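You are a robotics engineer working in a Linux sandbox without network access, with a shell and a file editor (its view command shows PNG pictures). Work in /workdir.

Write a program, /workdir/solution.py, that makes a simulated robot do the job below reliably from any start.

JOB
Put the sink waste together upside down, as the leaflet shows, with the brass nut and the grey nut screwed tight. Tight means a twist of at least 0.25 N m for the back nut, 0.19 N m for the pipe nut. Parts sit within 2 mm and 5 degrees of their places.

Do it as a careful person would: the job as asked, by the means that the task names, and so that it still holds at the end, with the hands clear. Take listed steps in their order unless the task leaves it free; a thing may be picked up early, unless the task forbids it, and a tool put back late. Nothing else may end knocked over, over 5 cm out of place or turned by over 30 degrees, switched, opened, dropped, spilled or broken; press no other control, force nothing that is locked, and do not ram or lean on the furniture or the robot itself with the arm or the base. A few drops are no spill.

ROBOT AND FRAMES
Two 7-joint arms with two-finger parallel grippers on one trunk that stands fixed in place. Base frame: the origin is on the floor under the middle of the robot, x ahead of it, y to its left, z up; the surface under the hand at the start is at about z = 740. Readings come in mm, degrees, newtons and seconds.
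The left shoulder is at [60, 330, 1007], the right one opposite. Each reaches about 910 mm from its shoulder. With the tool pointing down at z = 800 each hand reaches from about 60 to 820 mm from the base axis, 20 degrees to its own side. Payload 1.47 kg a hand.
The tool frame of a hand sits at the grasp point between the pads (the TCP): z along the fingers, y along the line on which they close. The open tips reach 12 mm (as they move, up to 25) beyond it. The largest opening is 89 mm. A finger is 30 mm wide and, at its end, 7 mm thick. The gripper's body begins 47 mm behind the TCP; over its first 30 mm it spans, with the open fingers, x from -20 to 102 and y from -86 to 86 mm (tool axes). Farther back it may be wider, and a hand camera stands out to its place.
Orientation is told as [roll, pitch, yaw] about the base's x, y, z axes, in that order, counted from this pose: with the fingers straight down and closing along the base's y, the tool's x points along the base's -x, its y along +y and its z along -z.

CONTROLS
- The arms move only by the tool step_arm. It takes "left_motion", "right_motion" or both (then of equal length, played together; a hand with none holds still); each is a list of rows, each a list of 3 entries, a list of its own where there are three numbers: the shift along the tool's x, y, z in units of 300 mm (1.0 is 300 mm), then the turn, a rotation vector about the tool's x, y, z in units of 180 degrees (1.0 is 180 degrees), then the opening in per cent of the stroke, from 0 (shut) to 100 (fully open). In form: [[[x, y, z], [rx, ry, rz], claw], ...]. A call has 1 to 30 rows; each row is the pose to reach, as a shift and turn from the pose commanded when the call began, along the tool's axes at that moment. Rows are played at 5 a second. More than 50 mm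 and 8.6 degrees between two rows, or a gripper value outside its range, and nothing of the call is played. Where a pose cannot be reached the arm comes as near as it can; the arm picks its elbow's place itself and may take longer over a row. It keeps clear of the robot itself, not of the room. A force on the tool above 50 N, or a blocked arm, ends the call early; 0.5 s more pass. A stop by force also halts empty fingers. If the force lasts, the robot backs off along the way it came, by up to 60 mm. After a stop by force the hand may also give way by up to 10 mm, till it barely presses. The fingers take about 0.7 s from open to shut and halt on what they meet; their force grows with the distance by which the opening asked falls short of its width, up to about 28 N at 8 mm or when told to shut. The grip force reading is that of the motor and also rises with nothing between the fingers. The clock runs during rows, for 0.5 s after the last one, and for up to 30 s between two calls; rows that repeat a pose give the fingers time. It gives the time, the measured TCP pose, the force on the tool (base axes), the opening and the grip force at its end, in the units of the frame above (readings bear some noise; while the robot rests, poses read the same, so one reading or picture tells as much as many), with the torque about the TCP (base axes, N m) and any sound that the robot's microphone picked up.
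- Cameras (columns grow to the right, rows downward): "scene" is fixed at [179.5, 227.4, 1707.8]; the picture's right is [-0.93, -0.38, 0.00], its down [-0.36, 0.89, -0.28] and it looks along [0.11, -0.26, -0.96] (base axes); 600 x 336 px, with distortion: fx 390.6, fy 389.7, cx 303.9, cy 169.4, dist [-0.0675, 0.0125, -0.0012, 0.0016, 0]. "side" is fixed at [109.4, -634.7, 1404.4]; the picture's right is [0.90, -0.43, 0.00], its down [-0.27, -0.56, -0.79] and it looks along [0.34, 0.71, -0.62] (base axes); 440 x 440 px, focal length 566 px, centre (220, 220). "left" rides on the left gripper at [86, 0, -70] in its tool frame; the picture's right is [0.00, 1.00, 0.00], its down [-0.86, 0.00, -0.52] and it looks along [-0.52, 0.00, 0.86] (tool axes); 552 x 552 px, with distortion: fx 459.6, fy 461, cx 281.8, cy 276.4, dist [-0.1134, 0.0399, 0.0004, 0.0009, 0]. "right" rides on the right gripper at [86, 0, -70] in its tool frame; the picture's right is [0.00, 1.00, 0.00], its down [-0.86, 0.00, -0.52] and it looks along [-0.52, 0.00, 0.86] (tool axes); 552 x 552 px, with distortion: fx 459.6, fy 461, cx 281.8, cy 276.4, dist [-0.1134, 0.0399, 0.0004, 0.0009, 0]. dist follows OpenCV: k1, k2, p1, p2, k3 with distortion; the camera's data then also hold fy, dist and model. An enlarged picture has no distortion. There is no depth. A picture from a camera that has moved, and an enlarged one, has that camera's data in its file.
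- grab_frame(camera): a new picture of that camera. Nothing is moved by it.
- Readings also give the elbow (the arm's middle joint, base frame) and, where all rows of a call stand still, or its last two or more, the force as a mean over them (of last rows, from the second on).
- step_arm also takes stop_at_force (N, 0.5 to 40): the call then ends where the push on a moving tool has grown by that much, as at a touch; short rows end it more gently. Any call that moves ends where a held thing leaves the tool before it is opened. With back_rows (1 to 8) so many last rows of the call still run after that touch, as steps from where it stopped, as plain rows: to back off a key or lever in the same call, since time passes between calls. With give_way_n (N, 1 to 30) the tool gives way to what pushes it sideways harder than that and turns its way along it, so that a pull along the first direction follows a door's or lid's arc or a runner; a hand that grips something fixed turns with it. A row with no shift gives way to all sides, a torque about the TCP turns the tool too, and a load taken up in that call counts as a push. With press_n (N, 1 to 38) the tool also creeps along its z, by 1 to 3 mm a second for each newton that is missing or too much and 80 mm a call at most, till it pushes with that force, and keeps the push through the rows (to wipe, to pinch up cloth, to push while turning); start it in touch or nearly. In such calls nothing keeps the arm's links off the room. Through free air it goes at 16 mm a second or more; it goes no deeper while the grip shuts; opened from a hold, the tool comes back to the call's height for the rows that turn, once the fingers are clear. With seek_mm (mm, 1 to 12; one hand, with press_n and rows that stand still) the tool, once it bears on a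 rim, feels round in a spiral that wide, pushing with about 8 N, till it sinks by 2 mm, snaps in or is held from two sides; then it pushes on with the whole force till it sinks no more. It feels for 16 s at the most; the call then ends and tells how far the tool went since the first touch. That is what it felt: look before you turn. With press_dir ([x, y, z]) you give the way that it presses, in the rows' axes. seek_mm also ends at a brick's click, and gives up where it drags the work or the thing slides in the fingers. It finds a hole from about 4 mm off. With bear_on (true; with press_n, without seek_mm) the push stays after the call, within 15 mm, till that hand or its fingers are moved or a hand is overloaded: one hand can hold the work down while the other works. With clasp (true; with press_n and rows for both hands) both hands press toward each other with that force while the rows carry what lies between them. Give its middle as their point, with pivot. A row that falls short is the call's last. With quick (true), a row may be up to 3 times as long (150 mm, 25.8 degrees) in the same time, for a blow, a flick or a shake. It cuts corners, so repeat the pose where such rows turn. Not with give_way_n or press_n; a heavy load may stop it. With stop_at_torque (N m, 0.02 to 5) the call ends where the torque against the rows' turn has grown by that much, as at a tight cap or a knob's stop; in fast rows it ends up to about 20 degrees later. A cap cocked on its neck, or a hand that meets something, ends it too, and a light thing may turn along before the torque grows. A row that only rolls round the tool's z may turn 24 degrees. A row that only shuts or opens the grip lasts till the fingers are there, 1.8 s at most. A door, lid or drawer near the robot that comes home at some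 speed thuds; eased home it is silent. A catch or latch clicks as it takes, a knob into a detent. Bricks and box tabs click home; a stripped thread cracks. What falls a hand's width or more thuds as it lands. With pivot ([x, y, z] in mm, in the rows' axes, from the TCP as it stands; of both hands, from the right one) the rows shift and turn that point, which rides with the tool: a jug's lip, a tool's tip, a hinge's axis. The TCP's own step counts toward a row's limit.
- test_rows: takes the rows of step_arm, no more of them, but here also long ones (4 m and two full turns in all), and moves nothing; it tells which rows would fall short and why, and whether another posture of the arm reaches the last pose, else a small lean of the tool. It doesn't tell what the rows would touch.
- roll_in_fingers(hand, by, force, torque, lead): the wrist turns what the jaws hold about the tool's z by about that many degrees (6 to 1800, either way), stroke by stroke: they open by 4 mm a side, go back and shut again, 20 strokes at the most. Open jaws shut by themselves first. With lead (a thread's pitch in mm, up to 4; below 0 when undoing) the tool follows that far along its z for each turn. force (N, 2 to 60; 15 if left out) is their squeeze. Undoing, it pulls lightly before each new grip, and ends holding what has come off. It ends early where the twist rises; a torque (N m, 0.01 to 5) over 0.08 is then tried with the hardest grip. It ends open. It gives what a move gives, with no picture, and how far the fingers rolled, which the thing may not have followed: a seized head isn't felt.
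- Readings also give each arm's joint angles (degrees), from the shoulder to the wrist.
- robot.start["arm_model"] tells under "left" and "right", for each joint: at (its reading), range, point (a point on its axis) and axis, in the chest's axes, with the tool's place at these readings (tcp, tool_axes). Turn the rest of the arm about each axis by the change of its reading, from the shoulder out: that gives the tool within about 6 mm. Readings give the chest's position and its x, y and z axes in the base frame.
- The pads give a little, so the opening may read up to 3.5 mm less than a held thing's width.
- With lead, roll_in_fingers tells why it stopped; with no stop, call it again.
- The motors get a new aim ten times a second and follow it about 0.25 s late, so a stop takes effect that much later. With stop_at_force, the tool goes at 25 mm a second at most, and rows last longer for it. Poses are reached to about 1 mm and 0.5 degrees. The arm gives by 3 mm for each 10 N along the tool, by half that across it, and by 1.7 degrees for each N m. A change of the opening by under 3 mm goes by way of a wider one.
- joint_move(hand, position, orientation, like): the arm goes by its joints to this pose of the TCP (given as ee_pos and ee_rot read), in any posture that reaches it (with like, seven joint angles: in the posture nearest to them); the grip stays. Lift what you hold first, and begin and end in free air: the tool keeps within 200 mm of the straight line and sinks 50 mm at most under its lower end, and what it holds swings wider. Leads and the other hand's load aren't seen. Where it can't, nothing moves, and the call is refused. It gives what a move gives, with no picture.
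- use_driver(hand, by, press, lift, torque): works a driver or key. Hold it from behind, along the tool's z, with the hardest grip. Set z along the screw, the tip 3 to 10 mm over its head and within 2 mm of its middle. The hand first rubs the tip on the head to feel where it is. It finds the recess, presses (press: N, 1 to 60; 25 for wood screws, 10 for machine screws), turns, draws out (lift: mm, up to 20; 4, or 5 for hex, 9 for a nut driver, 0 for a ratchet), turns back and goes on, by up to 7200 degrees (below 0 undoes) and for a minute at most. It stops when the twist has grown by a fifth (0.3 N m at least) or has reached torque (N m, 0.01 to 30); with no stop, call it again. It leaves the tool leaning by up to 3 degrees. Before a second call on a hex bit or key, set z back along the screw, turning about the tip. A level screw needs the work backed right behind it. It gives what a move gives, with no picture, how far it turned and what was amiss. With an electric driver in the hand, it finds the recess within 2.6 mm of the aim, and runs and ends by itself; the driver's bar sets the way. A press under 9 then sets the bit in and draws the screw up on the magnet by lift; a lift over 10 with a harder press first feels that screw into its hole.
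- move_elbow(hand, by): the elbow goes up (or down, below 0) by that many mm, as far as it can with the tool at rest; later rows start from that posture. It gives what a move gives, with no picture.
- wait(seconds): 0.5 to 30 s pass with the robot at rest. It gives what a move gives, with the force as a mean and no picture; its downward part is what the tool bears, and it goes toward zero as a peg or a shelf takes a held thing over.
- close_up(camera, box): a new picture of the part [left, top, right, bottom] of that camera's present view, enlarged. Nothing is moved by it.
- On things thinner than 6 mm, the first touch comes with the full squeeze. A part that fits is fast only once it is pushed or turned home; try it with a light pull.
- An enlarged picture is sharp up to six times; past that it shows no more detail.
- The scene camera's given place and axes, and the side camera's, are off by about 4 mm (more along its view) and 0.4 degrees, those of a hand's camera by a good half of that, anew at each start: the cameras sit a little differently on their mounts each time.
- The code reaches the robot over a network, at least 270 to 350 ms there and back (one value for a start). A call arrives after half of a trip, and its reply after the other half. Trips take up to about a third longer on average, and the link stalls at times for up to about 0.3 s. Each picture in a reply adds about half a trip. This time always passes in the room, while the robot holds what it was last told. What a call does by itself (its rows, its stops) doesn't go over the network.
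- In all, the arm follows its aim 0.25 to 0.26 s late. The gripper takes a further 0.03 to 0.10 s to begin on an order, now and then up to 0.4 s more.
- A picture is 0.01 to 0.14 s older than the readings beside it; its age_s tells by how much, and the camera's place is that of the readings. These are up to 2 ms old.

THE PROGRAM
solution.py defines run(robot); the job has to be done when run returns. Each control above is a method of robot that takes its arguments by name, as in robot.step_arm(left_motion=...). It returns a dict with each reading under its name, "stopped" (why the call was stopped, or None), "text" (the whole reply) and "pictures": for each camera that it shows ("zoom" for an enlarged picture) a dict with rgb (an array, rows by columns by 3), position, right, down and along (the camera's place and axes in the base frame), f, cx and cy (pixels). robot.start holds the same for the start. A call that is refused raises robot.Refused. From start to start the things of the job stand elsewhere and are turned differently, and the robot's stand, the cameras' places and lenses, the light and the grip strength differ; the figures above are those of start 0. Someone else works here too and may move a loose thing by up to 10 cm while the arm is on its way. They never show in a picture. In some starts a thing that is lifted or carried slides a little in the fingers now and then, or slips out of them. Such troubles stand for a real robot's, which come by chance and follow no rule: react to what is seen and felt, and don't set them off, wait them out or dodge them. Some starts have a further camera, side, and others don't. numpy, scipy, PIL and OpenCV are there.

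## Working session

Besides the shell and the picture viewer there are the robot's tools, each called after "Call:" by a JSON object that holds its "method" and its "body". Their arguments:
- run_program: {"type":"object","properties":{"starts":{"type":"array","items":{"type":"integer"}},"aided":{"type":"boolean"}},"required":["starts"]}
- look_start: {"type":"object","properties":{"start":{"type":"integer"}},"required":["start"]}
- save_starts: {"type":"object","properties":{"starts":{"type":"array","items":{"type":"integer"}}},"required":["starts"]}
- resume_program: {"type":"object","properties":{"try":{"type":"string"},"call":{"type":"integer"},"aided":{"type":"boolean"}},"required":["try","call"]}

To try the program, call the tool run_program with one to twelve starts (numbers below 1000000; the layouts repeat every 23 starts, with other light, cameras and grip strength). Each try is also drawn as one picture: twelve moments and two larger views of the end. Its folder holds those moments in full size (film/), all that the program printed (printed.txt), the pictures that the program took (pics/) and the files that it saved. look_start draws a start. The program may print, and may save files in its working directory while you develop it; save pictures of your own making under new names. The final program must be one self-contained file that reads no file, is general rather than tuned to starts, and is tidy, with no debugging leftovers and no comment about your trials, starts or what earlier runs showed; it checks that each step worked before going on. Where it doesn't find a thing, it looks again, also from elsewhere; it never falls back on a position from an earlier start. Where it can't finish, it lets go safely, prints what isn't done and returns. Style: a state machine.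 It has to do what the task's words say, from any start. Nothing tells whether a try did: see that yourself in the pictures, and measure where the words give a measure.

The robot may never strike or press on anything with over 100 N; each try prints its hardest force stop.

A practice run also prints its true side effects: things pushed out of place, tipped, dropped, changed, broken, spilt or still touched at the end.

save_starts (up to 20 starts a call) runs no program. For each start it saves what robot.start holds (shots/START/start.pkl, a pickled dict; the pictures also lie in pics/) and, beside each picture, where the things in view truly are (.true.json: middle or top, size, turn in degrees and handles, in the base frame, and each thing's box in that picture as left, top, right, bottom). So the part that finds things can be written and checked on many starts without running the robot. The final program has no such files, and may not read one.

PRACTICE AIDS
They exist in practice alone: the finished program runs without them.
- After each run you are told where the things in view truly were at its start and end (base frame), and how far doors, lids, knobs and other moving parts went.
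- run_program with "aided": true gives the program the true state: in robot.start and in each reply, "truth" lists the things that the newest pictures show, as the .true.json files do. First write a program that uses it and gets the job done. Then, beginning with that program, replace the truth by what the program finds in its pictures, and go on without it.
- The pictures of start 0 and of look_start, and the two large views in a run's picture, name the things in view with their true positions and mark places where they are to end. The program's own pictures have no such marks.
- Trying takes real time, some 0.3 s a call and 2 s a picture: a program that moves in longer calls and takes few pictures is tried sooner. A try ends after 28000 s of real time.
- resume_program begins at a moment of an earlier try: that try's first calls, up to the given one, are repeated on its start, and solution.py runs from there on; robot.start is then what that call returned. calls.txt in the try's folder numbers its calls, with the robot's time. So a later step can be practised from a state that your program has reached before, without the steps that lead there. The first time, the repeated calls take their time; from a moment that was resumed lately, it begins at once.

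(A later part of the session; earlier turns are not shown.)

```bash
cd /workdir && cat src/d_arm.py
```

```text
# ---------------------------------------------------------------- the arms

MOST_ROWS = 30

# How a hand gives to each newton from below: up and outward in mm, and by tilting in degrees.
YIELD_DOWN, YIELD_INWARD, YIELD_TILT = 0.6, 0.28, 0.05


class Trouble(Exception):
    """A step did not work."""


class Chain:
    """The joints of an arm: tells which poses it reaches, and in what posture."""

    def __init__(self, model, chest):
        self.at, self.limits = np.array(model['at']), np.array(model['range'])
        self.points = chest.to_world(np.array(model['point']))
        self.axes = unit(np.array(model['axis']) @ chest.R.T)
        self.tool = chest @ Pose(np.array(model['tcp']), np.array(model['tool_axes']).T)
        self.shoulder = self.points[0]

    def forward(self, joints):
        """The tool's pose, and a point on each joint's axis and its direction."""
        moved, points, axes = IDENTITY, [], []
        for point, axis, angle in zip(self.points, self.axes, joints - self.at):
            points.append(moved.to_world(point))
            axes.append(moved.R @ axis)
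            moved = moved @ IDENTITY.turned(axis * angle, point)
        return moved @ self.tool, np.array(points), np.array(axes)

    def spare(self, joints):
        """How far the joints are from their ends, from a straight elbow or wrist, and from the other arm's foot."""
        apart = np.hypot(*(self.forward(joints)[1] - self.shoulder * [1, -1, 1]).T[:2]).min() / 2 - 83
        return np.r_[joints - self.limits[:, 0], self.limits[:, 1] - joints, joints[3] - 30, joints[5], apart]

    def posture(self, pose):
        """Joint angles for the pose with the elbow upright, or None if the arm would be near an end."""
        facing = azimuth(pose.p - 250 * pose.z - self.shoulder)
        joints = np.array([facing * self.axes[0][2], 0, 0, 100, 0, 95, 0])
        tool, _, axes = self.forward(joints)
        joints[6] = rotvec(swing(pose.z, tool.z) @ pose.R @ tool.R.T) @ axes[6]
        for _ in range(15):
            tool, points, axes = self.forward(joints)
            miss = np.r_[pose.p - tool.p, 200 * np.radians(rotvec(pose.R @ tool.R.T))]
            if np.abs(miss).max() < 1:
                return wrap(joints) if self.spare(wrap(joints)).min() > 15 else None
            jacobian = np.c_[np.cross(axes, tool.p - points), 200 * axes].T * [1, 1, 0, 1, 1, 1, 1]
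            step = np.degrees(jacobian.T @ np.linalg.solve(jacobian @ jacobian.T + 50 * np.eye(6), miss))
            joints = joints + step * min(1, 30 / np.abs(step).max())
        return None

    def strain(self, joints):
        """A cost for a posture: it grows near the ends of the arm's reach."""
        return np.inf if joints is None else (np.maximum(40 - self.spare(joints), 0) ** 2).sum() / 200


def effort(joints, other):
    """A cost for going from one posture to another."""
    return np.abs(joints - other).max() / 150


class Link:
    """The robot and the newest readings that it gave."""

    def __init__(self, robot):
        self.robot, self.readings = robot, robot.start

    def call(self, control, **arguments):
        """Runs a control and tells why it was stopped, if it was."""
        try:
            self.readings = getattr(self.robot, control)(**arguments)
        except self.robot.Refused as refusal:
            raise Trouble(f'{control} was refused: {refusal}') from None
        return self.readings['stopped'] or ''


class Arm:
    """One arm with its hand and its camera."""

    def __init__(self, link, side):
        start = link.robot.start
        self.link, self.side, self.sign = link, side, 1 if side == 'left' else -1
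        chest = Pose(np.array(start['chest position']), np.array(start['chest axes']).T)
        self.chain = Chain(start['arm_model'][side], chest)
        self.aim, self.opening, self.mount, self.balks = self.pose, FULL_GAP, IDENTITY, []
        self.home = Pose(np.array([300, 520 * self.sign, 1080.0]), tool_axes(180))
        self.lens = View(start['pictures'][side], self.pose, self.gap, IDENTITY)

    def read(self, name):
        return np.array(self.link.readings[f'{self.side}_{name}'], float)

    @property
    def pose(self):
        axes = Rotation.from_euler('xyz', self.read('ee_rot'), degrees=True).as_matrix() @ FINGERS_DOWN
        return Pose(self.read('ee_pos'), axes)

    @property
    def gap(self):
        return float(self.read('finger_gap'))

    @property
    def joints(self):
        return self.read('joint angles')

    @property
    def lag(self):
        """In free air: what to add to a pose, in its own frame, so that the hand really takes it."""
        return self.pose.inverse() @ self.aim

    def effort(self, joints):
        """A cost for taking that posture; it is higher if the other arm has to make room first."""
        return effort(joints, self.joints) + 2 * (np.linalg.norm(self.aim.p - self.home.p) < 10)

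    def balks_near(self, tool):
        """How many poses like this one the arm has lately failed to get to."""
        return sum(np.linalg.norm(flat(tool.p - p)) < 200 and np.trace(tool.R.T @ R) > 2.8 for p, R in self.balks)

    def is_far(self, joints):
        """Whether a straight way would not lead to that posture, or a joint has far to go."""
        halfway = self.chain.forward((joints + self.joints) / 2)[0]
        change = np.abs(joints - self.joints) / ([1] * 6 + [2])
        return change.max() > 42 or np.linalg.norm(rotvec(halfway.R @ self.aim.R.T)) > 80 or self.balks_near(self.aim)

    def follow(self, steps, rest=1, **limits):
        """Plays a row for each step: a pose for the hand or an opening for the fingers. Tells why it was stopped."""
        rows = [(self.aim, self.opening)]
        for step in steps + steps[-1:] * rest:
            rows.append((step, rows[-1][1]) if isinstance(step, Pose) else (rows[-1][0], step))
        for first in range(1, len(rows), MOST_ROWS):
            batch = rows[first:first + MOST_ROWS]
            moves = [(self.aim.inverse() @ pose, min(opening / FULL_GAP, 1)) for pose, opening in batch]
            motion = [[list(move.p / 300), list(rotvec(move.R) / 180), 100 * share] for move, share in moves]
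            stopped = self.link.call('step_arm', **{self.side + '_motion': motion}, **limits)
            self.aim, self.opening = batch[-1]
            if stopped:
                self.aim = self.pose
                self.balks += [self.aim] * ('blocked' in stopped)
                return stopped
        return ''

    def move(self, *targets, step=40, opening=None, **options):
        """Goes through the targets on straight lines; a new opening is taken at the first of them."""
        legs = [start.towards(end, step, 8) for start, end in zip((self.aim, *targets), targets)]
        legs[0] += [opening] * (opening not in (None, self.opening))
        return self.follow(sum(legs, []), **options)

    def pushing(self, pose, newtons):
        """What to ask for so that the hand, held fast in a pose, pushes straight down: the arm yields aslant."""
        inward = unit(flat(self.chain.shoulder - pose.p))
        tilted = pose.turned(cross(inward, UP) * YIELD_TILT * newtons, pose.p)
        return tilted.shifted((YIELD_INWARD * inward - YIELD_DOWN * UP) * newtons)

    def relax(self):
        """Takes off the force with which the hand pushes on something."""
        self.move(self.pose, step=10)

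    def seek(self):
        """Feels round for the way down past a rim."""
        self.follow([self.aim], 0, press_n=10, press_dir=list(-self.aim.R[2]), seek_mm=3)
        self.aim = self.pose.shifted(-UP * 0.5 * self.read('contact_force')[2])
        self.relax()

    def settle(self, within=0.5):
        """In free air, takes out what is left between the pose that was asked for and the measured one."""
        target = self.aim
        for _ in range(3):
            miss, askew = self.pose.p - target.p, np.linalg.norm(rotvec(self.pose.R @ target.R.T)) > 0.6
            if np.linalg.norm(miss) < within and not askew:
                return
            self.aim = Pose(self.pose.p - 0.4 * np.clip(miss, -1, 1), self.pose.R if askew else target.R)
            self.move(target, step=20, rest=2)
        if np.linalg.norm(self.pose.p - target.p) > 4:
            self.aim = self.pose
            self.balks.append(target)
            raise Trouble(f'the {self.side} arm does not get to its place')

    def jump(self, target):
        """Goes by the joints, which also sets the elbow upright again. The target is a balk until it is reached."""
        angles = Rotation.from_matrix(target.R @ FINGERS_DOWN).as_euler('xyz', degrees=True)
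        self.balks.append(target)
        if self.link.call('joint_move', hand=self.side, position=list(target.p), orientation=list(angles),
                          like=list(self.chain.posture(target))):
            self.aim = self.pose
            raise Trouble(f'the {self.side} arm was stopped on its way')
        self.aim = self.balks.pop()

    def open(self, opening):
        self.follow([opening], 2)

    def facing(self, point, axes, distance, aside=0):
        """The tool's pose, with these axes, from which the camera looks at a point."""
        return Pose(point - axes @ CAMERA.to_world(np.array([aside, 0, distance])), axes)

    def look(self, points=None, margin=12):
        """A picture: of the whole view, or enlarged round the points."""
        if points is None:
            picture = self.link.robot.grab_frame(camera=self.side)['pictures'][self.side]
        else:
            lens = self.lens.moved(self.pose, self.gap)
            size, pixels = np.array(lens.rgb.shape[1::-1]) - 1, lens.project(points)
            half = min(np.ptp(pixels, axis=0).max() / 2 + margin * lens.scale(points[0]), size.min() / 2)
            middle = np.clip((pixels.min(0) + pixels.max(0)) / 2, half, size - half)
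            box = [int(edge) for edge in np.r_[middle - half, middle + half]]
            picture = self.link.robot.close_up(camera=self.side, box=box)['pictures']['zoom']
        return View(picture, self.pose, self.gap, self.mount)
```

```bash
cd /workdir && cat src/e_room.py
```

```text
# ---------------------------------------------------------------- the room

TABLE_MIDDLE = np.array([470.0, 0.0, 740.0])
BOARD_HEIGHT = 8.0
BAR_HALF = np.array([46.0, 9.0])
TALLEST = BOARD_HEIGHT + PIPE.height
TRUNK = 130.0
MOST_TRESPASS = 12.0


class Room:
    """What is known of the table: the parts, the board, the bars under the washers and the leaflet."""

    def __init__(self):
        self.poses, self.last_seen, self.stack = {}, {}, [WASTE]
        self.board, self.bars, self.leaflet = None, {}, None

    @property
    def foot(self):
        return self.poses[WASTE].p

    @property
    def table(self):
        return self.foot[2] - BOARD_HEIGHT if WASTE in self.poses else TABLE_MIDDLE[2]

    @property
    def ceiling(self):
        """A height that no part reaches."""
        return max([self.table + TALLEST] + [part.highest(pose) for part, pose in self.poses.items()])

    @property
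    def anchor(self):
        """The part of the stack that the next part goes over or into."""
        return [part for part in self.stack if part in (WASTE, SEAL, PIPE)][-1]

    @property
    def marker(self):
        """The part by which the stack is known."""
        return BACK_NUT if BACK_NUT in self.stack else WASTE

    @property
    def handle(self):
        """The part by which the stack can be moved."""
        return PIPE if PIPE in self.stack else self.marker

    @property
    def missing(self):
        return [part for part in PARTS if part not in self.stack]

    @property
    def mouth(self):
        return self.anchor.top(self.poses[self.anchor])

    def others(self, *skip):
        return [(part, pose) for part, pose in self.poses.items() if part not in skip]

    def stacked(self, *skip, shift=0):
        return [(part, self.poses[part].shifted(shift)) for part in self.stack if part not in skip]

    def is_over_stack(self, part):
        return part in self.poses and bool(np.linalg.norm(flat(part.middle(self.poses[part]) - self.foot)) < 30)

    def landing(self, part):
        """Where a part comes to rest when it is put on the stack."""
        return Pose.along(self.foot + UP * (THREADS[part].start if part in THREADS else part.seat))

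    def note(self, part, pose):
        """Notes where a loose part is. A washer lies flat on the board or the table, or at first on its bar."""
        upright, washer = abs(pose.z[2]) > np.cos(np.radians(4)), part in WASHERS
        pose = part.centred(part.middle(pose), UP * np.sign(pose.z[2])) if upright else pose
        if washer and pose.p[2] > self.foot[2] + 4:
            if part not in self.last_seen:
                self.bars[part] = pose.p
        elif washer and upright:
            pose = pose.at_height(self.foot[2] if pose.p[2] > self.table + BOARD_HEIGHT / 2 else self.table)
        self.poses[part] = self.last_seen[part] = pose

    def note_board(self, top, half):
        """Notes the board. It goes on behind the washers, also where their bars part that end from the rest."""
        ends = [-half[1], half[1]] + [top.to_local(bar)[1] + more for bar in self.bars.values() for more in (-50, 50)]
        self.board = Block(top.shifted(top.R[:, 1] * (min(ends) + max(ends)) / 2), np.r_[half[0], np.ptp(ends) / 2])

    def move_stack(self, point):
        """Notes that the stack's axis goes through this point."""
        self.poses.update(self.stacked(shift=flat(point - self.foot)))

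    def floor(self, points):
        """The height of the table, the board or a bar under each point; until they are seen, of what may be there."""
        if not self.board:
            return np.full(len(points), self.table + TALLEST)
        level = np.full(len(points), self.table)
        bars = [Block(Pose(top, self.board.top.R), BAR_HALF) for top in self.bars.values()]
        for top, half in [self.board] + bars:
            level[(np.abs(top.to_local(points)[:, :2]) < half + 2).all(1)] = top.p[2]
        return level

    def headroom(self, points):
        return (points[:, 2] - self.floor(points)).min()

    def clearance(self, points, skip=()):
        """How far the points keep from the parts and the leaflet."""
        gaps = [part.distance(pose, points) for part, pose in self.others(*skip)]
        if self.leaflet:
            gaps.append(self.leaflet.to_local(points)[:, 2].min() - 6)
        return min(gaps, default=np.inf)

    def space(self, points, skip):
        """How far points over the board keep from the parts; 0 if a bar is under them."""
        return self.clearance(points, skip) if self.floor(points).max() < self.foot[2] + 2 else 0

    def trespass(self, points):
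        """How deep the points go into the space beyond the board's ends, where other things stand."""
        if not self.board:
            return 0
        beyond = np.abs(self.board.top.to_local(points)[:, 1]) - self.board.half[1] - 10
        return max(np.minimum(beyond, self.table + 70 - points[:, 2]).max(), 0)

    def crowding(self, tool, gaps=(FULL_GAP,), skip=()):
        """A cost for the hand being there: near things, near the trunk, or low beyond the board's ends."""
        points = tool.to_world(hand_skin(*gaps))
        headroom = self.headroom(points)
        clearance = self.clearance(points, skip) if headroom > 0.9 else 0
        if clearance < 1.5 or self.trespass(points[:len(HAND_BODY)]) > MOST_TRESPASS:
            return np.inf
        return ((max(14 - clearance, 0) / 6) ** 2 + max(3 - headroom, 0) / 2
                + max(TRUNK - points[:, 0].min(), 0) / 10 + self.trespass(points) / 6)

    def before_leaflet(self, point, margin=-25):
        return not self.leaflet or self.leaflet.to_local(point)[2] > margin

    def possible(self, part, pose):
        """Whether a part can be there: not in the table, the air, another part or the leaflet's drawings.

        One that stands steeply on its rim needs another part to lean on.
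        """
        steep = abs(pose.z[2]) < 0.8 and (part in WASHERS or abs(pose.z[2]) > 0.33)
        gap = min((other.distance(there, part.points(pose)) for other, there in self.others(part)), default=99)
        return (-15 < part.lowest(pose) - self.table < 60 and self.before_leaflet(part.middle(pose), 8)
                and gap > -5 and (gap < 10 or not steep))


# ---------------------------------------------------------------- planning

HOVER = 20.0

Choice = namedtuple('Choice', 'cost arm tool joints')
NO_CHOICE = Choice(np.inf, None, None, None)


def cheapest(choices):
    return min(choices, key=lambda choice: choice.cost, default=NO_CHOICE)


def drawn_back(tool):
    """Where a hand waits and looks before it goes round a part of the stack."""
    return tool.shifted(UP * 50 - 65 * flat(tool.z))


def drawn_in(arm, tool):
    """The pose, or one nearby, that the arm reaches while it keeps well off the other shoulder."""
    for shift, goal in product(range(0, 181, 30), (TABLE_MIDDLE, arm.chain.shoulder)):
        near = tool.shifted(unit(flat(goal - tool.p)) * shift)
        apart = np.linalg.norm(flat(near.p - arm.chain.shoulder * [1, -1, 1]))
        if apart > 300 and arm.chain.posture(near) is not None:
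            return near
    return tool


def stance(part, grip):
    """The pose in which a held part is let go over a floor at height 0: as near upright as the hand allows.

    A pipe that is held from the side is laid down.
    """
    hand = grip.to_world(hand_skin(*part.gaps))
    for tilt in [92] if part is PIPE and angle_between(grip.z, -UP) > 68 else range(0, 181, 4):
        pose = IDENTITY.turned(unit(cross(grip.z, -UP)) * tilt, UP * part.height / 2)
        lowest = min(pose.to_world(hand)[:, 2].min() - 1.5, part.lowest(pose))
        if part.lowest(pose) - lowest < 7:
            break
    return pose.shifted(-UP * lowest)


def feasible(choice, task):
    if choice.cost == np.inf:
        raise Trouble(f'there is no way to {task}')
    return choice


class Planner:
    """Chooses the arm and the pose of the hand for looking, picking up, putting down and screwing.

    doubt adds chance to the costs, so that what has failed is not tried the same way again.
    """

    def __init__(self, room):
        self.room, self.doubt, self.dice = room, 0.0, np.random.default_rng(0)

    def choice(self, arm, tool, cost):
        """Adds what the pose costs that arm: strain, a wrist joint near things, and late failures."""
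        joints = arm.chain.posture(tool) if cost < np.inf else None
        if joints is not None:
            cost += max(100 - self.room.clearance(arm.chain.forward(joints)[1][5:6]), 0) / 4
        return Choice(cost + arm.chain.strain(joints) + 8 * arm.balks_near(tool), arm, tool, joints)

    def chance(self):
        return self.doubt * self.dice.random()

    def nearest(self, choices):
        """The best choice, counting the way to it from where its arm is."""
        return cheapest(choice._replace(cost=choice.cost + choice.arm.effort(choice.joints) + self.chance())
                        for choice in choices if choice.cost < np.inf)

    def vantage(self, arms, point, pitch, distance):
        """A pose from which a camera looks at the point."""
        tools = [(arm, arm.facing(point, tool_axes(yaw, pitch), distance)) for arm in arms for yaw in range(0, 360, 30)]
        choices = (self.choice(arm, tool, self.room.crowding(tool)) for arm, tool in tools)
        return feasible(self.nearest(choices), 'look at the place')

    def lift(self, part, grip):
        """How far above its landing the part must be let go, for the hand to keep off the stack."""
        points = (self.room.landing(part) @ grip).to_world(hand_skin(*part.gaps))
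        margin = 3 if PIPE in self.room.stack else 0.9
        for lift in range(part.drop[0], part.drop[1] + 1):
            if all(other.distance(pose, points + UP * lift) > margin for other, pose in self.room.stacked()):
                return lift
        return np.inf

    def placings(self, arm, part, grip, foot, rise):
        """The ways to stand the held part upright on that foot, coming down from so much higher."""
        skip = self.room.stack + [part]
        tools = [Pose(foot, turn(UP * yaw)) @ grip for yaw in range(0, 360, 15)]
        lows = [self.choice(arm, tool, self.room.crowding(tool, part.gaps, skip)) for tool in tools]
        highs = [self.choice(arm, low.tool.shifted(UP * rise), low.cost) for low in lows]
        return [low._replace(cost=high.cost) for low, high in zip(lows, highs) if high.cost < np.inf]

    def fittings(self, arm, part, grip):
        """The ways to put the held part on the stack."""
        lift, room = self.lift(part, grip), self.room
        if lift == np.inf:
            return []
        foot = room.landing(part).p + UP * lift
        return self.placings(arm, part, grip, foot, room.mouth[2] + HOVER - foot[2])

    def hover(self, fitting, part, grip):
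        """A pose over the stack from which the camera sees the stack's mouth past the held part."""
        room, arm = self.room, fitting.arm
        above = fitting.tool.shifted(UP * (room.mouth[2] + HOVER - (fitting.tool @ grip.inverse()).p[2]))
        rim = room.mouth + ring(17)
        back = unit(flat(room.mouth - above.to_world(CAMERA.p)))

        def cost(shift):
            tool = above.shifted(shift)
            hidden = 1 - arm.lens.moved(tool, part.width).shows(rim, [(part, tool @ grip.inverse())]).mean()
            crowding = room.crowding(tool, part.gaps, room.stack)
            return 10 * max(hidden, 0.2) + np.linalg.norm(shift) / 20 + crowding + self.chance()

        shifts = [back * out + UP * up for out in (-15, 0, 15, 30, 45) for up in (0, 20, 40)]
        return above.shifted(min(shifts, key=cost))

    def grips(self, part):
        """The ways to close round a part with the fingers level: cost, height, pitch and the tool's pose."""
        pose = self.room.poses[part]
        pose = Pose(pose.p, pose.R @ turn(UP * azimuth(pose.R[2])))
        heights, pitches = part.grips, (0, 10, -10, 20, -20, 30, -30, 45, -45)
        if pose.z[2] < -0.5:
            heights, pitches = (part.height - 16, part.height - 19), (-115, -125, -135)
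        elif pose.z[2] < 0.5 or part is PIPE:
            pitches = range(-75, 106, 15)
        for rank, height in enumerate(heights):
            for pitch, yaw in product(pitches, range(0, 360, 15)):
                tool = pose @ part.grip(height, yaw, pitch)
                slant, askew = angle_between(tool.z, -UP), abs(tool.R[2, 1])
                if askew > 0.14 or slant > 68:
                    continue
                if part.distance(pose, tool.to_world(hand_skin(part.opening))) > 3:
                    cost = rank / (1 if part in WASHERS else 2) + (pitch / (45 if part is PIPE else 14)) ** 2
                    cost += (slant / 50) ** 2 + 5 * askew + 3 * (pitch < -60)
                    yield cost + self.room.crowding(tool, part.gaps, [part]) + self.chance(), height, pitch, tool

    def pick(self, arms, part):
        """The best way to take a part; one from which it has to be set down and taken anew comes last."""
        found, fittings = NO_CHOICE, {}
        for cost, height, pitch, tool in sorted(self.grips(part), key=lambda grip: grip[0]):
            if cost >= found.cost:
                break
            grip = part.grip(height, 0, pitch)
            detour = 15 + angle_between(stance(part, grip).z, UP)
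            for arm in arms:
                choice = self.choice(arm, tool, cost)
                if choice.cost >= found.cost or arm.chain.posture(tool.shifted(UP * 120)) is None:
                    continue
                if (arm, height, pitch) not in fittings:
                    fittings[arm, height, pitch] = self.fittings(arm, part, grip)
                onward = [way.cost + effort(way.joints, choice.joints) for way in fittings[arm, height, pitch]]
                total = choice.cost + min(onward + [detour]) + arm.effort(choice.joints) / 2
                found = cheapest([found, choice._replace(cost=total)])
        return found

    def free_spot(self, arms, arm, part, grip):
        """A way to set the held part down on the board, where both arms reach it if that can be."""
        room, hold, (top, half) = self.room, stance(part, grip) @ grip, self.room.board

        def spot_cost(spot):
            gap = room.space(spot + np.vstack([ring(part.radius + 15), ring(0, 1)]) + UP, [part])
            reach = max(np.linalg.norm(flat(spot - other.chain.shoulder)) for other in arms)
            return reach / 50 + max(37 - gap, 0) / 10 + self.chance() if gap > 0 else np.inf

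        def way_cost(tool):
            points = part.points(tool @ grip.inverse())
            fits = room.space(points, [part]) > 8 and (np.abs(top.to_local(points)[:, :2]) < half).all()
            return room.crowding(tool, part.gaps, [part]) if fits else np.inf

        spots = [top.to_world(np.r_[(half - 40) * share, 0])
                 for share in product(np.linspace(-1, 1, 5), np.linspace(-1, 1, 13))]
        ways = (way._replace(cost=way.cost + way_cost(way.tool) + spot_cost(spot))
                for spot in sorted(spots, key=spot_cost)[:12] for way in self.placings(arm, part, hold, spot, HOVER))
        return feasible(self.nearest(ways), f'set the {part.name} down')

    def retreat(self, part, hold):
        """Where a hand that holds the stack takes it, so that it is far from a part yet near its first place."""
        room, points, found = self.room, part.points(self.room.poses[part]), []
        for spot in room.last_seen[WASTE].p + np.vstack([ring(0, 1), ring(18, 8), ring(36, 16)]):
            shift = flat(spot - room.foot)
            gap = min(other.distance(pose, points) for other, pose in room.stacked(shift=shift))
            tools = [hold.tool.shifted(shift * share) for share in (0.5, 1)]
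            crowding = max(room.crowding(tool, room.handle.gaps, room.stack) for tool in tools)
            if room.space(WASTE.points(Pose.along(spot)), room.stack) > 3:
                found.append(self.choice(hold.arm, tools[1], crowding - gap))
        return feasible(cheapest(found), 'move the stack')

    def stroke(self, arms, nut):
        """The best start for turning a nut clockwise, and the angle through which the hand can turn from it."""
        thread, found = THREADS[nut], (NO_CHOICE, 0)
        tools = [self.room.poses[nut] @ nut.grip(thread.grip, yaw, thread.pitch) for yaw in range(360, 0, -10)]
        costs = [self.room.crowding(tool, nut.gaps, self.room.stack) for tool in tools]
        for arm in arms:
            stretch = max(np.linalg.norm(flat(self.room.foot - arm.chain.shoulder)) - 560, 0) / 30
            ways = [self.choice(arm, tool, cost + stretch) for tool, cost in zip(tools, costs)] * 2
            for first in range(len(tools)):
                worst = ways[first].cost
                waiting = self.choice(arm, drawn_back(tools[first]), 0 if worst < np.inf else worst)
                if waiting.cost == np.inf:
                    continue
                start = waiting.cost + self.chance() + arm.effort(waiting.joints) / 2
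                for count in range(1, 25):
                    before, way = ways[first + count - 1:first + count + 1]
                    worst = max(worst, way.cost)
                    if worst == np.inf or np.abs(way.joints - before.joints).max() > 30:
                        break
                    if count >= 4 and start + worst + 40 / count < found[0].cost:
                        found = ways[first]._replace(cost=start + worst + 40 / count), 10 * count
        return feasible(found[0], f'turn the {nut.name}'), found[1]

    def route(self, arm, target, skin, least, swing_over):
        """The poses above the two ends of a way between which the hand, given as points, passes everything.

        The hand keeps above the height least, and goes by its joints if it is to swing over.
        """
        room, ends = self.room, (arm.aim, target)
        lows = [end.to_world(skin)[:, 2].min() for end in ends]
        for level in least + np.arange(0, 260, 15):
            start, end = (end.shifted(UP * max(level - low, 0)) for end, low in zip(ends, lows))
            end = drawn_in(arm, end) if swing_over else end
            last = arm.chain.posture(end)
            if last is None:
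                break
            way = [start] + start.towards(end, 15, 8)
            if swing_over:
                first = arm.chain.posture(start)
                first = arm.joints if first is None or effort(first, arm.joints) > 0.6 else first
                way = [arm.chain.forward(joints)[0] for joints in np.linspace(first, last, 12)[1:]]
            points = np.vstack([pose.to_world(skin) for pose in way])
            if min(room.headroom(points), room.clearance(points)) > (25 if swing_over else 15):
                return start, end
        raise Trouble(f'the {arm.side} arm has no clear way')

    def low_route(self, arm, target, skin):
        """A way for a hand and its load, given as points, that is no higher than it must be: a part may slip."""
        room, start = self.room, arm.aim
        thirds = zip(np.linspace(start.p, target.p, 4), np.linspace(arm.joints, arm.chain.posture(target), 4))
        corners = [start, *[Pose(p, arm.chain.forward(joints)[0].R) for p, joints in thirds][1:3], target]
        way, heights = sum((a.towards(b, 18, 7) for a, b in zip(corners, corners[1:])), [start, start]), []
        for pose in way:
            points = pose.to_world(skin)
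            rises = room.table + 40 - points[:, 2].min() + np.arange(0, 240, 8)
            rise = next((rise for rise in rises if room.clearance(points + UP * rise) > 12
                         and room.trespass(points + UP * rise) < MOST_TRESPASS), None)
            if rise is None:
                raise Trouble(f'the {arm.side} arm has no clear way')
            heights.append(pose.p[2] + rise)
        heights = np.r_[start.p[2], maximum_filter1d(heights, 3), target.p[2]]
        heights = np.minimum(np.maximum.accumulate(heights), np.maximum.accumulate(heights[::-1])[::-1])
        return [pose.at_height(z) for pose, z in zip(way, heights[1:])]
```

```bash
cd /workdir && sed -n 1,330p src/f_job.py
```

```text
# ---------------------------------------------------------------- the job

CAMERA_DOWN = 31
MOST_SETBACKS, MOST_SETBACKS_IN_ALL = 10, 40
SEARCH_ORDER = (FIBRE, BACK_NUT, SEAL, CONE, RUBBER, TRAP_NUT, PIPE_NUT, PIPE)
CALIBRATION_VIEWS = ((20, 0, 225, 50), (65, 0, 300, -90), (110, 31, 240, 0), (155, -14, 270, 0), (200, 0, 225, -50),
                     (245, 0, 300, 90))
RIM_PUSH, LIGHT_PUSH, MOST_PUSH = 2, 13, 56


class Job:
    """The state machine. A state does its step, checks it and returns the next state, or raises Trouble."""

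    def __init__(self, robot):
        self.link = Link(robot)
        self.arms = [Arm(self.link, side) for side in ('left', 'right')]
        self.room = Room()
        self.plan = Planner(self.room)
        self.arm = None             # the arm at work; the other one is at home
        self.part = None            # the part being worked on
        self.grip = None            # the tool's pose in that part's frame, while it is held
        self.tool = None            # where the hand is to go next
        self.sweep = 0              # how far it can turn a nut from there
        self.calibrated, self.surveyed, self.tight = [], False, []
        self.setbacks = self.repeats = 0

    def run(self):
        state, in_all = self.clear_view, 0
        while state:
            try:
                state = state()
            except Trouble as trouble:
                print('Setback:', trouble)
                self.setbacks, in_all = self.setbacks + 1, in_all + 1
                self.repeats, self.plan.doubt = 0, min(self.setbacks - 0.5, 4)
                hopeful = self.setbacks <= MOST_SETBACKS and in_all <= MOST_SETBACKS_IN_ALL
                state = self.recover if hopeful else self.give_up

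    def advance(self):
        self.setbacks = self.repeats = self.plan.doubt = 0
        for arm in self.arms:
            arm.balks.clear()
        return self.choose

    def again(self, state):
        """Goes back to a state, but not for ever."""
        self.repeats += 1
        if self.repeats > 5:
            raise Trouble(f'the work on the {self.part.name} does not get on')
        return state

    # ---- shared moves

    def travel(self, arm, target, opening=None):
        """Brings the empty hand over everything to the target."""
        room, joints = self.room, arm.chain.posture(target)
        if joints is None:
            raise Trouble(f'the {arm.side} arm does not reach its place')
        if self.arm not in (None, arm):
            self.travel(self.arm, self.arm.home)
        self.arm, skin = arm, hand_skin(round(arm.gap), opening or round(arm.gap))
        far, near = arm.is_far(joints), np.linalg.norm(flat(target.p - arm.aim.p)) < 30
        start, end = self.plan.route(arm, target, skin, room.ceiling + 55 if far else
                                     room.table + 50 if near else room.ceiling + 15, far)
        way = [start, start] if start.p[2] > arm.aim.p[2] + 1 else []
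        if far:
            self.pass_through(way)
            arm.jump(end)
        way = [] if far else way + [end]
        low = np.clip(room.ceiling + 5 - target.to_world(skin)[:, 2].min(), 0, end.p[2] - target.p[2])
        if end.p[2] > target.p[2] + low + 1 or opening not in (None, arm.opening):
            way += [end, target.shifted(UP * low)]
        self.pass_through(way, opening=opening)
        self.pass_through([target] * int(low > 1), stop_at_force=10)
        arm.settle(2.5)

    def carry(self, target):
        """Brings the hand with the part that it holds to the target."""
        arm, part = self.arm, self.part
        if arm.chain.posture(target) is None:
            raise Trouble(f'the {arm.side} arm does not reach its place')
        way = self.plan.low_route(arm, target, np.vstack([hand_skin(part.width), part.points(self.grip.inverse())]))
        self.pass_through(way)
        self.pass_through([target] * int(way[-1].p[2] > target.p[2]), stop_at_force=10)
        arm.settle(2.5)

    def pass_through(self, way, step=30, **options):
        stopped = way and self.arm.move(*way, step=step, **options)
        if stopped:
            load = f'the {self.part.name}' if self.grip else 'the hand'
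            raise Trouble(f'moving {load}: {stopped.split(";")[0]}')

    def stand_over(self, point, pitch, distance):
        choice = self.plan.vantage([self.arm] if self.grip else self.arms, point, pitch, distance)
        if self.grip:
            self.carry(choice.tool)
        else:
            self.travel(choice.arm, choice.tool, FULL_GAP)

    def lower(self, target, last, force, step):
        """Goes over the target and down to it, feeling its way for the last so many mm.

        Gives how far short of the target a touch has ended that.
        """
        arm = self.arm

        def way(goal):
            aim = goal @ arm.lag
            return [aim.at_height(arm.aim.p[2]), aim]

        self.pass_through(way(target.shifted(UP * last)), step=12)
        stopped = arm.move(*way(target), step=step, stop_at_force=force)
        if not stopped and arm.pose.p[2] - target.p[2] < 2.5:
            return 0
        if not stopped:
            arm.relax()
        return arm.pose.p[2] - target.p[2]

    def surround(self, part, choice):
        """Brings the open hand round a part of the stack, after a last look at where the stack is."""
        room, anchor, planned = self.room, self.room.anchor, self.room.foot
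        self.travel(choice.arm, drawn_back(choice.tool), part.opening)
        sighting = self.see_stacked(anchor)
        if sighting.score < SEEN or np.linalg.norm(anchor.top(sighting.pose) - room.mouth) > 12:
            raise Trouble('the stack is not where it was')
        room.move_stack(sighting.pose.p)
        self.tool = choice.tool.shifted(room.foot - planned)
        if self.lower(self.tool, 35, force=6, step=5) > 2.5:
            raise Trouble(f'the hand met something over the {part.name}')

    def holds(self, part):
        return part.width - (12 if part is SEAL else 4.5) < self.arm.gap < 2 * part.radius + 3

    def let_go(self):
        self.room.note(self.part, self.arm.pose @ self.grip.inverse())
        self.grip = None
        self.arm.open(self.part.opening)

    # ---- shared looks

    def stations(self, middle, first=()):
        """Goes from one place to the next round a point, and gives a picture from above at each."""
        offsets = np.array([(-70, 170, 0), (70, 170, 0), (70, 0, 0), (-70, 0, 0), (-70, -170, 0), (70, -170, 0)])
        for point in [*first, *(middle + offsets)]:
            self.stand_over(point + self.plan.doubt * flat(self.plan.dice.uniform(-15, 15, 3)), CAMERA_DOWN, 330)
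            yield self.arm.look()

    def spot(self, view, part, axes):
        """The best sighting of a loose part in a whole picture, confirmed in an enlarged one."""
        room, others, found = self.room, self.room.others(part), best([])
        possible = partial(room.possible, part)
        for pose in search(view, part, axes, room.table + BOARD_HEIGHT, 3, room.before_leaflet, possible):
            rough = refine(view, part, pose, others, rounds=1)
            whole = rough.score > LIKELY and in_sight(view, part, rough.pose) > 0.85
            if found.score < CLEAR and whole and possible(rough.pose):
                close = self.arm.look(part.points(rough.pose))
                sighting = refine(close, part, rough.pose, others)
                if sighting.score > SEEN and possible(sighting.pose):
                    found = best([found, sighting]) if in_sight(close, part, sighting.pose, others) > 0.6 else found
        return found

    def spot_anyhow(self, view, part):
        """The same for a part that may have fallen against something, on its side or on its head."""
        rests = [PROPPED, STEEP] + [LYING] * (part not in WASHERS) + [OVERTURNED] * (part not in (*WASHERS, PIPE))
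        return best(self.spot(view, part, axes) for axes in rests)

    def see_stacked(self, part, shift=0, view=None):
        """A close look at a part of the stack, with the stack shifted from where it was.

        The part at work may hide some of it: in the hand or, if it is lost, where it would have landed.
        """
        room, pose = self.room, self.room.poses[part].shifted(shift)
        heights = np.linspace(part.seat, THREADS[part].start, 4) if part in THREADS and part not in self.tight else []
        poses = [pose] + [Pose.along(room.foot + shift + UP * height) for height in heights]
        view, found = view or self.arm.look(part.points(pose), margin=20), best([])
        hiding = view.hand @ self.grip.inverse() if self.grip else room.landing(self.part).shifted(shift)
        for aside, freedom in product([0, *ring(7, 6)], (RISING, SLIDING)):
            if found.score < CLEAR:
                others = room.stacked(part, shift=shift + aside) + [(self.part, hiding)] * (self.part not in room.poses)
                sighting = best_of(view, part, [pose.shifted(aside) for pose in poses], others, freedom)
                if sighting.pose and min(abs(sighting.pose.p[2] - pose.p[2]) for pose in poses) < 3.5:
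                    found = best([found, sighting])
        return found

    def see_landed(self, part):
        """An enlarged look for a part that has been let go over the stack."""
        room, landing = self.room, self.room.landing(part)
        rises = np.arange(0, min(room.mouth[2] - landing.p[2] + 5, 40), 5)
        return best_of(self.arm.look(part.points(landing), margin=25), part,
                       [landing.shifted(UP * rise) for rise in rises], room.stacked())

    def face_stack(self, part):
        tall = PIPE in self.room.stack + [part]
        self.stand_over(part.middle(self.room.landing(part)), 0, 230 if tall else 190)

    # ---- getting to know the table

    def clear_view(self):
        self.travel(self.arms[0], self.arms[0].home)
        self.arm = self.arms[1]
        return self.choose

    def choose(self):
        room = self.room
        loose = [part for part in room.stack if part in THREADS and part not in self.tight]
        lost = [part for part in room.missing[:1 if self.setbacks > 3 else None] if part not in room.poses]
        if WASTE not in room.poses:
            return self.find_waste
        if len(self.calibrated) < len(self.arms):
            return self.calibrate
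        if not room.leaflet:
            return self.find_leaflet
        if not self.surveyed:
            return self.survey
        if not loose + room.missing:
            return self.finish
        self.part = (lost + loose + room.missing)[0]
        return self.find_part if lost else self.reach_nut if loose else self.approach

    def find_waste(self):
        for view in self.stations(TABLE_MIDDLE, [TABLE_MIDDLE]):
            sighting = self.spot(view, WASTE, STANDING)
            if sighting.score > (CLEAR if self.setbacks < 2 else SEEN):
                self.room.note(WASTE, sighting.pose)
                return self.choose
        raise Trouble('the sink waste is not to be seen')

    def calibrate(self):
        """Finds how a hand's camera sits on its mount, from views of the waste from all round."""
        arm = next(arm for arm in self.arms[::-1] if arm not in self.calibrated)
        pose, sightings = self.room.poses[WASTE], []
        for yaw, pitch, distance, aside in CALIBRATION_VIEWS:
            for more_yaw, more_pitch in ((0, 0), (15, 0), (-15, 0), (0, -15), (0, 15)):
                axes = tool_axes((yaw + more_yaw) * arm.sign + 8 * self.plan.chance(), pitch + more_pitch)
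                tool = arm.facing(WASTE.middle(pose), axes, distance, aside)
                if arm.chain.strain(arm.chain.posture(tool)) < 5:
                    self.travel(arm, tool)
                    view = arm.look(WASTE.points(pose))
                    sighting = best_of(view, WASTE, [pose] + search(view, WASTE, STANDING, pose.p[2], 2))
                    if sighting.score > SEEN:
                        sightings.append((view.hand, WASTE.middle(sighting.pose)))
                    break
        mount, middle, miss = solve_mount(sightings) if len(sightings) > 2 else (None, None, np.inf)
        if miss > 0.8:
            del self.room.poses[WASTE]
            raise Trouble(f'the views of the waste from the {arm.side} camera do not agree')
        arm.mount = mount
        self.calibrated.append(arm)
        self.room.note(WASTE, WASTE.centred(middle, UP))
        return self.choose

    def find_leaflet(self):
        """Measures the plane of the leaflet, which stands close behind the parts."""
        foot = self.room.foot
        tools = [Pose(foot + [-10, 0, 212], tool_axes(yaw, -22)) for yaw in (-15, 0, 15)]
        choices = (self.plan.choice(arm, tool, 0) for arm in self.arms for tool in tools)
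        choice, views = feasible(self.plan.nearest(choices), 'look at the leaflet'), []
        for aside in (-55, 55):
            self.travel(choice.arm, choice.tool.shifted([0, aside, 0]))
            views.append(self.arm.look())
        points = triangulate(*views)
        points = points[(points[:, 2] > foot[2] + 22) & (np.linalg.norm(points - foot, axis=1) > 120)]
        plane = plane_through(points, views[0].eye)
        if not plane or plane.z[2] > 0.85:
            raise Trouble('the leaflet is not to be seen')
        self.room.leaflet = plane
        return self.choose

    def survey(self):
        """Finds the board and the parts; those that look less like any other come first."""
        room, views = self.room, []
        for view in self.stations(room.foot):
            views.append(view)
            for part, axes in [(part, PROPPED) for part in SEARCH_ORDER] + [(PIPE, LYING)]:
                sighting = best([]) if part in room.poses else self.spot(view, part, axes)
                if sighting.score > CLEAR:
                    room.note(part, sighting.pose)
        board = room.board or board_round(room.foot, views)
        if not board:
            raise Trouble('the board is not to be seen')
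        room.note_board(*board)
        self.surveyed = True
        return self.choose

    def find_part(self):
        """Looks for a part that is not where it was: first near there, then all over the table."""
        part, room = self.part, self.room
        first = [np.r_[room.last_seen[part].p[:2], room.table]] if part in room.last_seen else []
        for view in self.stations(room.foot, first):
            sighting = self.spot_anyhow(view, part)
            if sighting.score > (CLEAR if self.setbacks < 3 else SEEN):
                room.note(part, sighting.pose)
                return self.choose
        room.poses, self.surveyed = dict(room.stacked()), False     # it may have been taken for another part
        raise Trouble(f'the {part.name} is not to be seen')

    def find_stack(self):
        """Looks where the stack stands now, and whether a part that was lost has fallen into its place."""
        room, marker = self.room, self.room.marker
        known = room.poses[marker]

        def possible(pose):
            return np.linalg.norm(pose.p - known.p) < 150 and room.before_leaflet(pose.p, 25)

        for view in self.stations(room.foot, [room.foot]):
            for pose in [known] + search(view, marker, STANDING, known.p[2], 3, room.before_leaflet, possible):
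                shift = flat(pose.p - known.p)
                sighting = self.see_stacked(marker, shift)
                if sighting.score > (SEEN if np.linalg.norm(shift) < 20 else CLEAR - 0.02 * self.setbacks):
                    room.move_stack(sighting.pose.p)
                    if self.grip:
                        return self.align
                    return self.check if self.part in room.stack + room.missing[:1] else self.choose
        raise Trouble('the stack is not to be seen')

    # ---- putting a part on

    def approach(self):
        """Brings the open hand over the part and looks whether it still lies as planned."""
        part, room = self.part, self.room
        planned = room.poses[part]
        choice = self.plan.pick(self.arms, part)
        if choice.cost == np.inf:
            return self.make_room
        rise = part.highest(planned) + 22 - choice.tool.to_world(hand_skin(part.opening))[:, 2].min()
        self.travel(choice.arm, choice.tool.shifted(UP * rise), part.opening)
        sighting = refine(self.arm.look(part.points(planned)), part, planned, room.others(part))
        if sighting.score < CLEAR:
```

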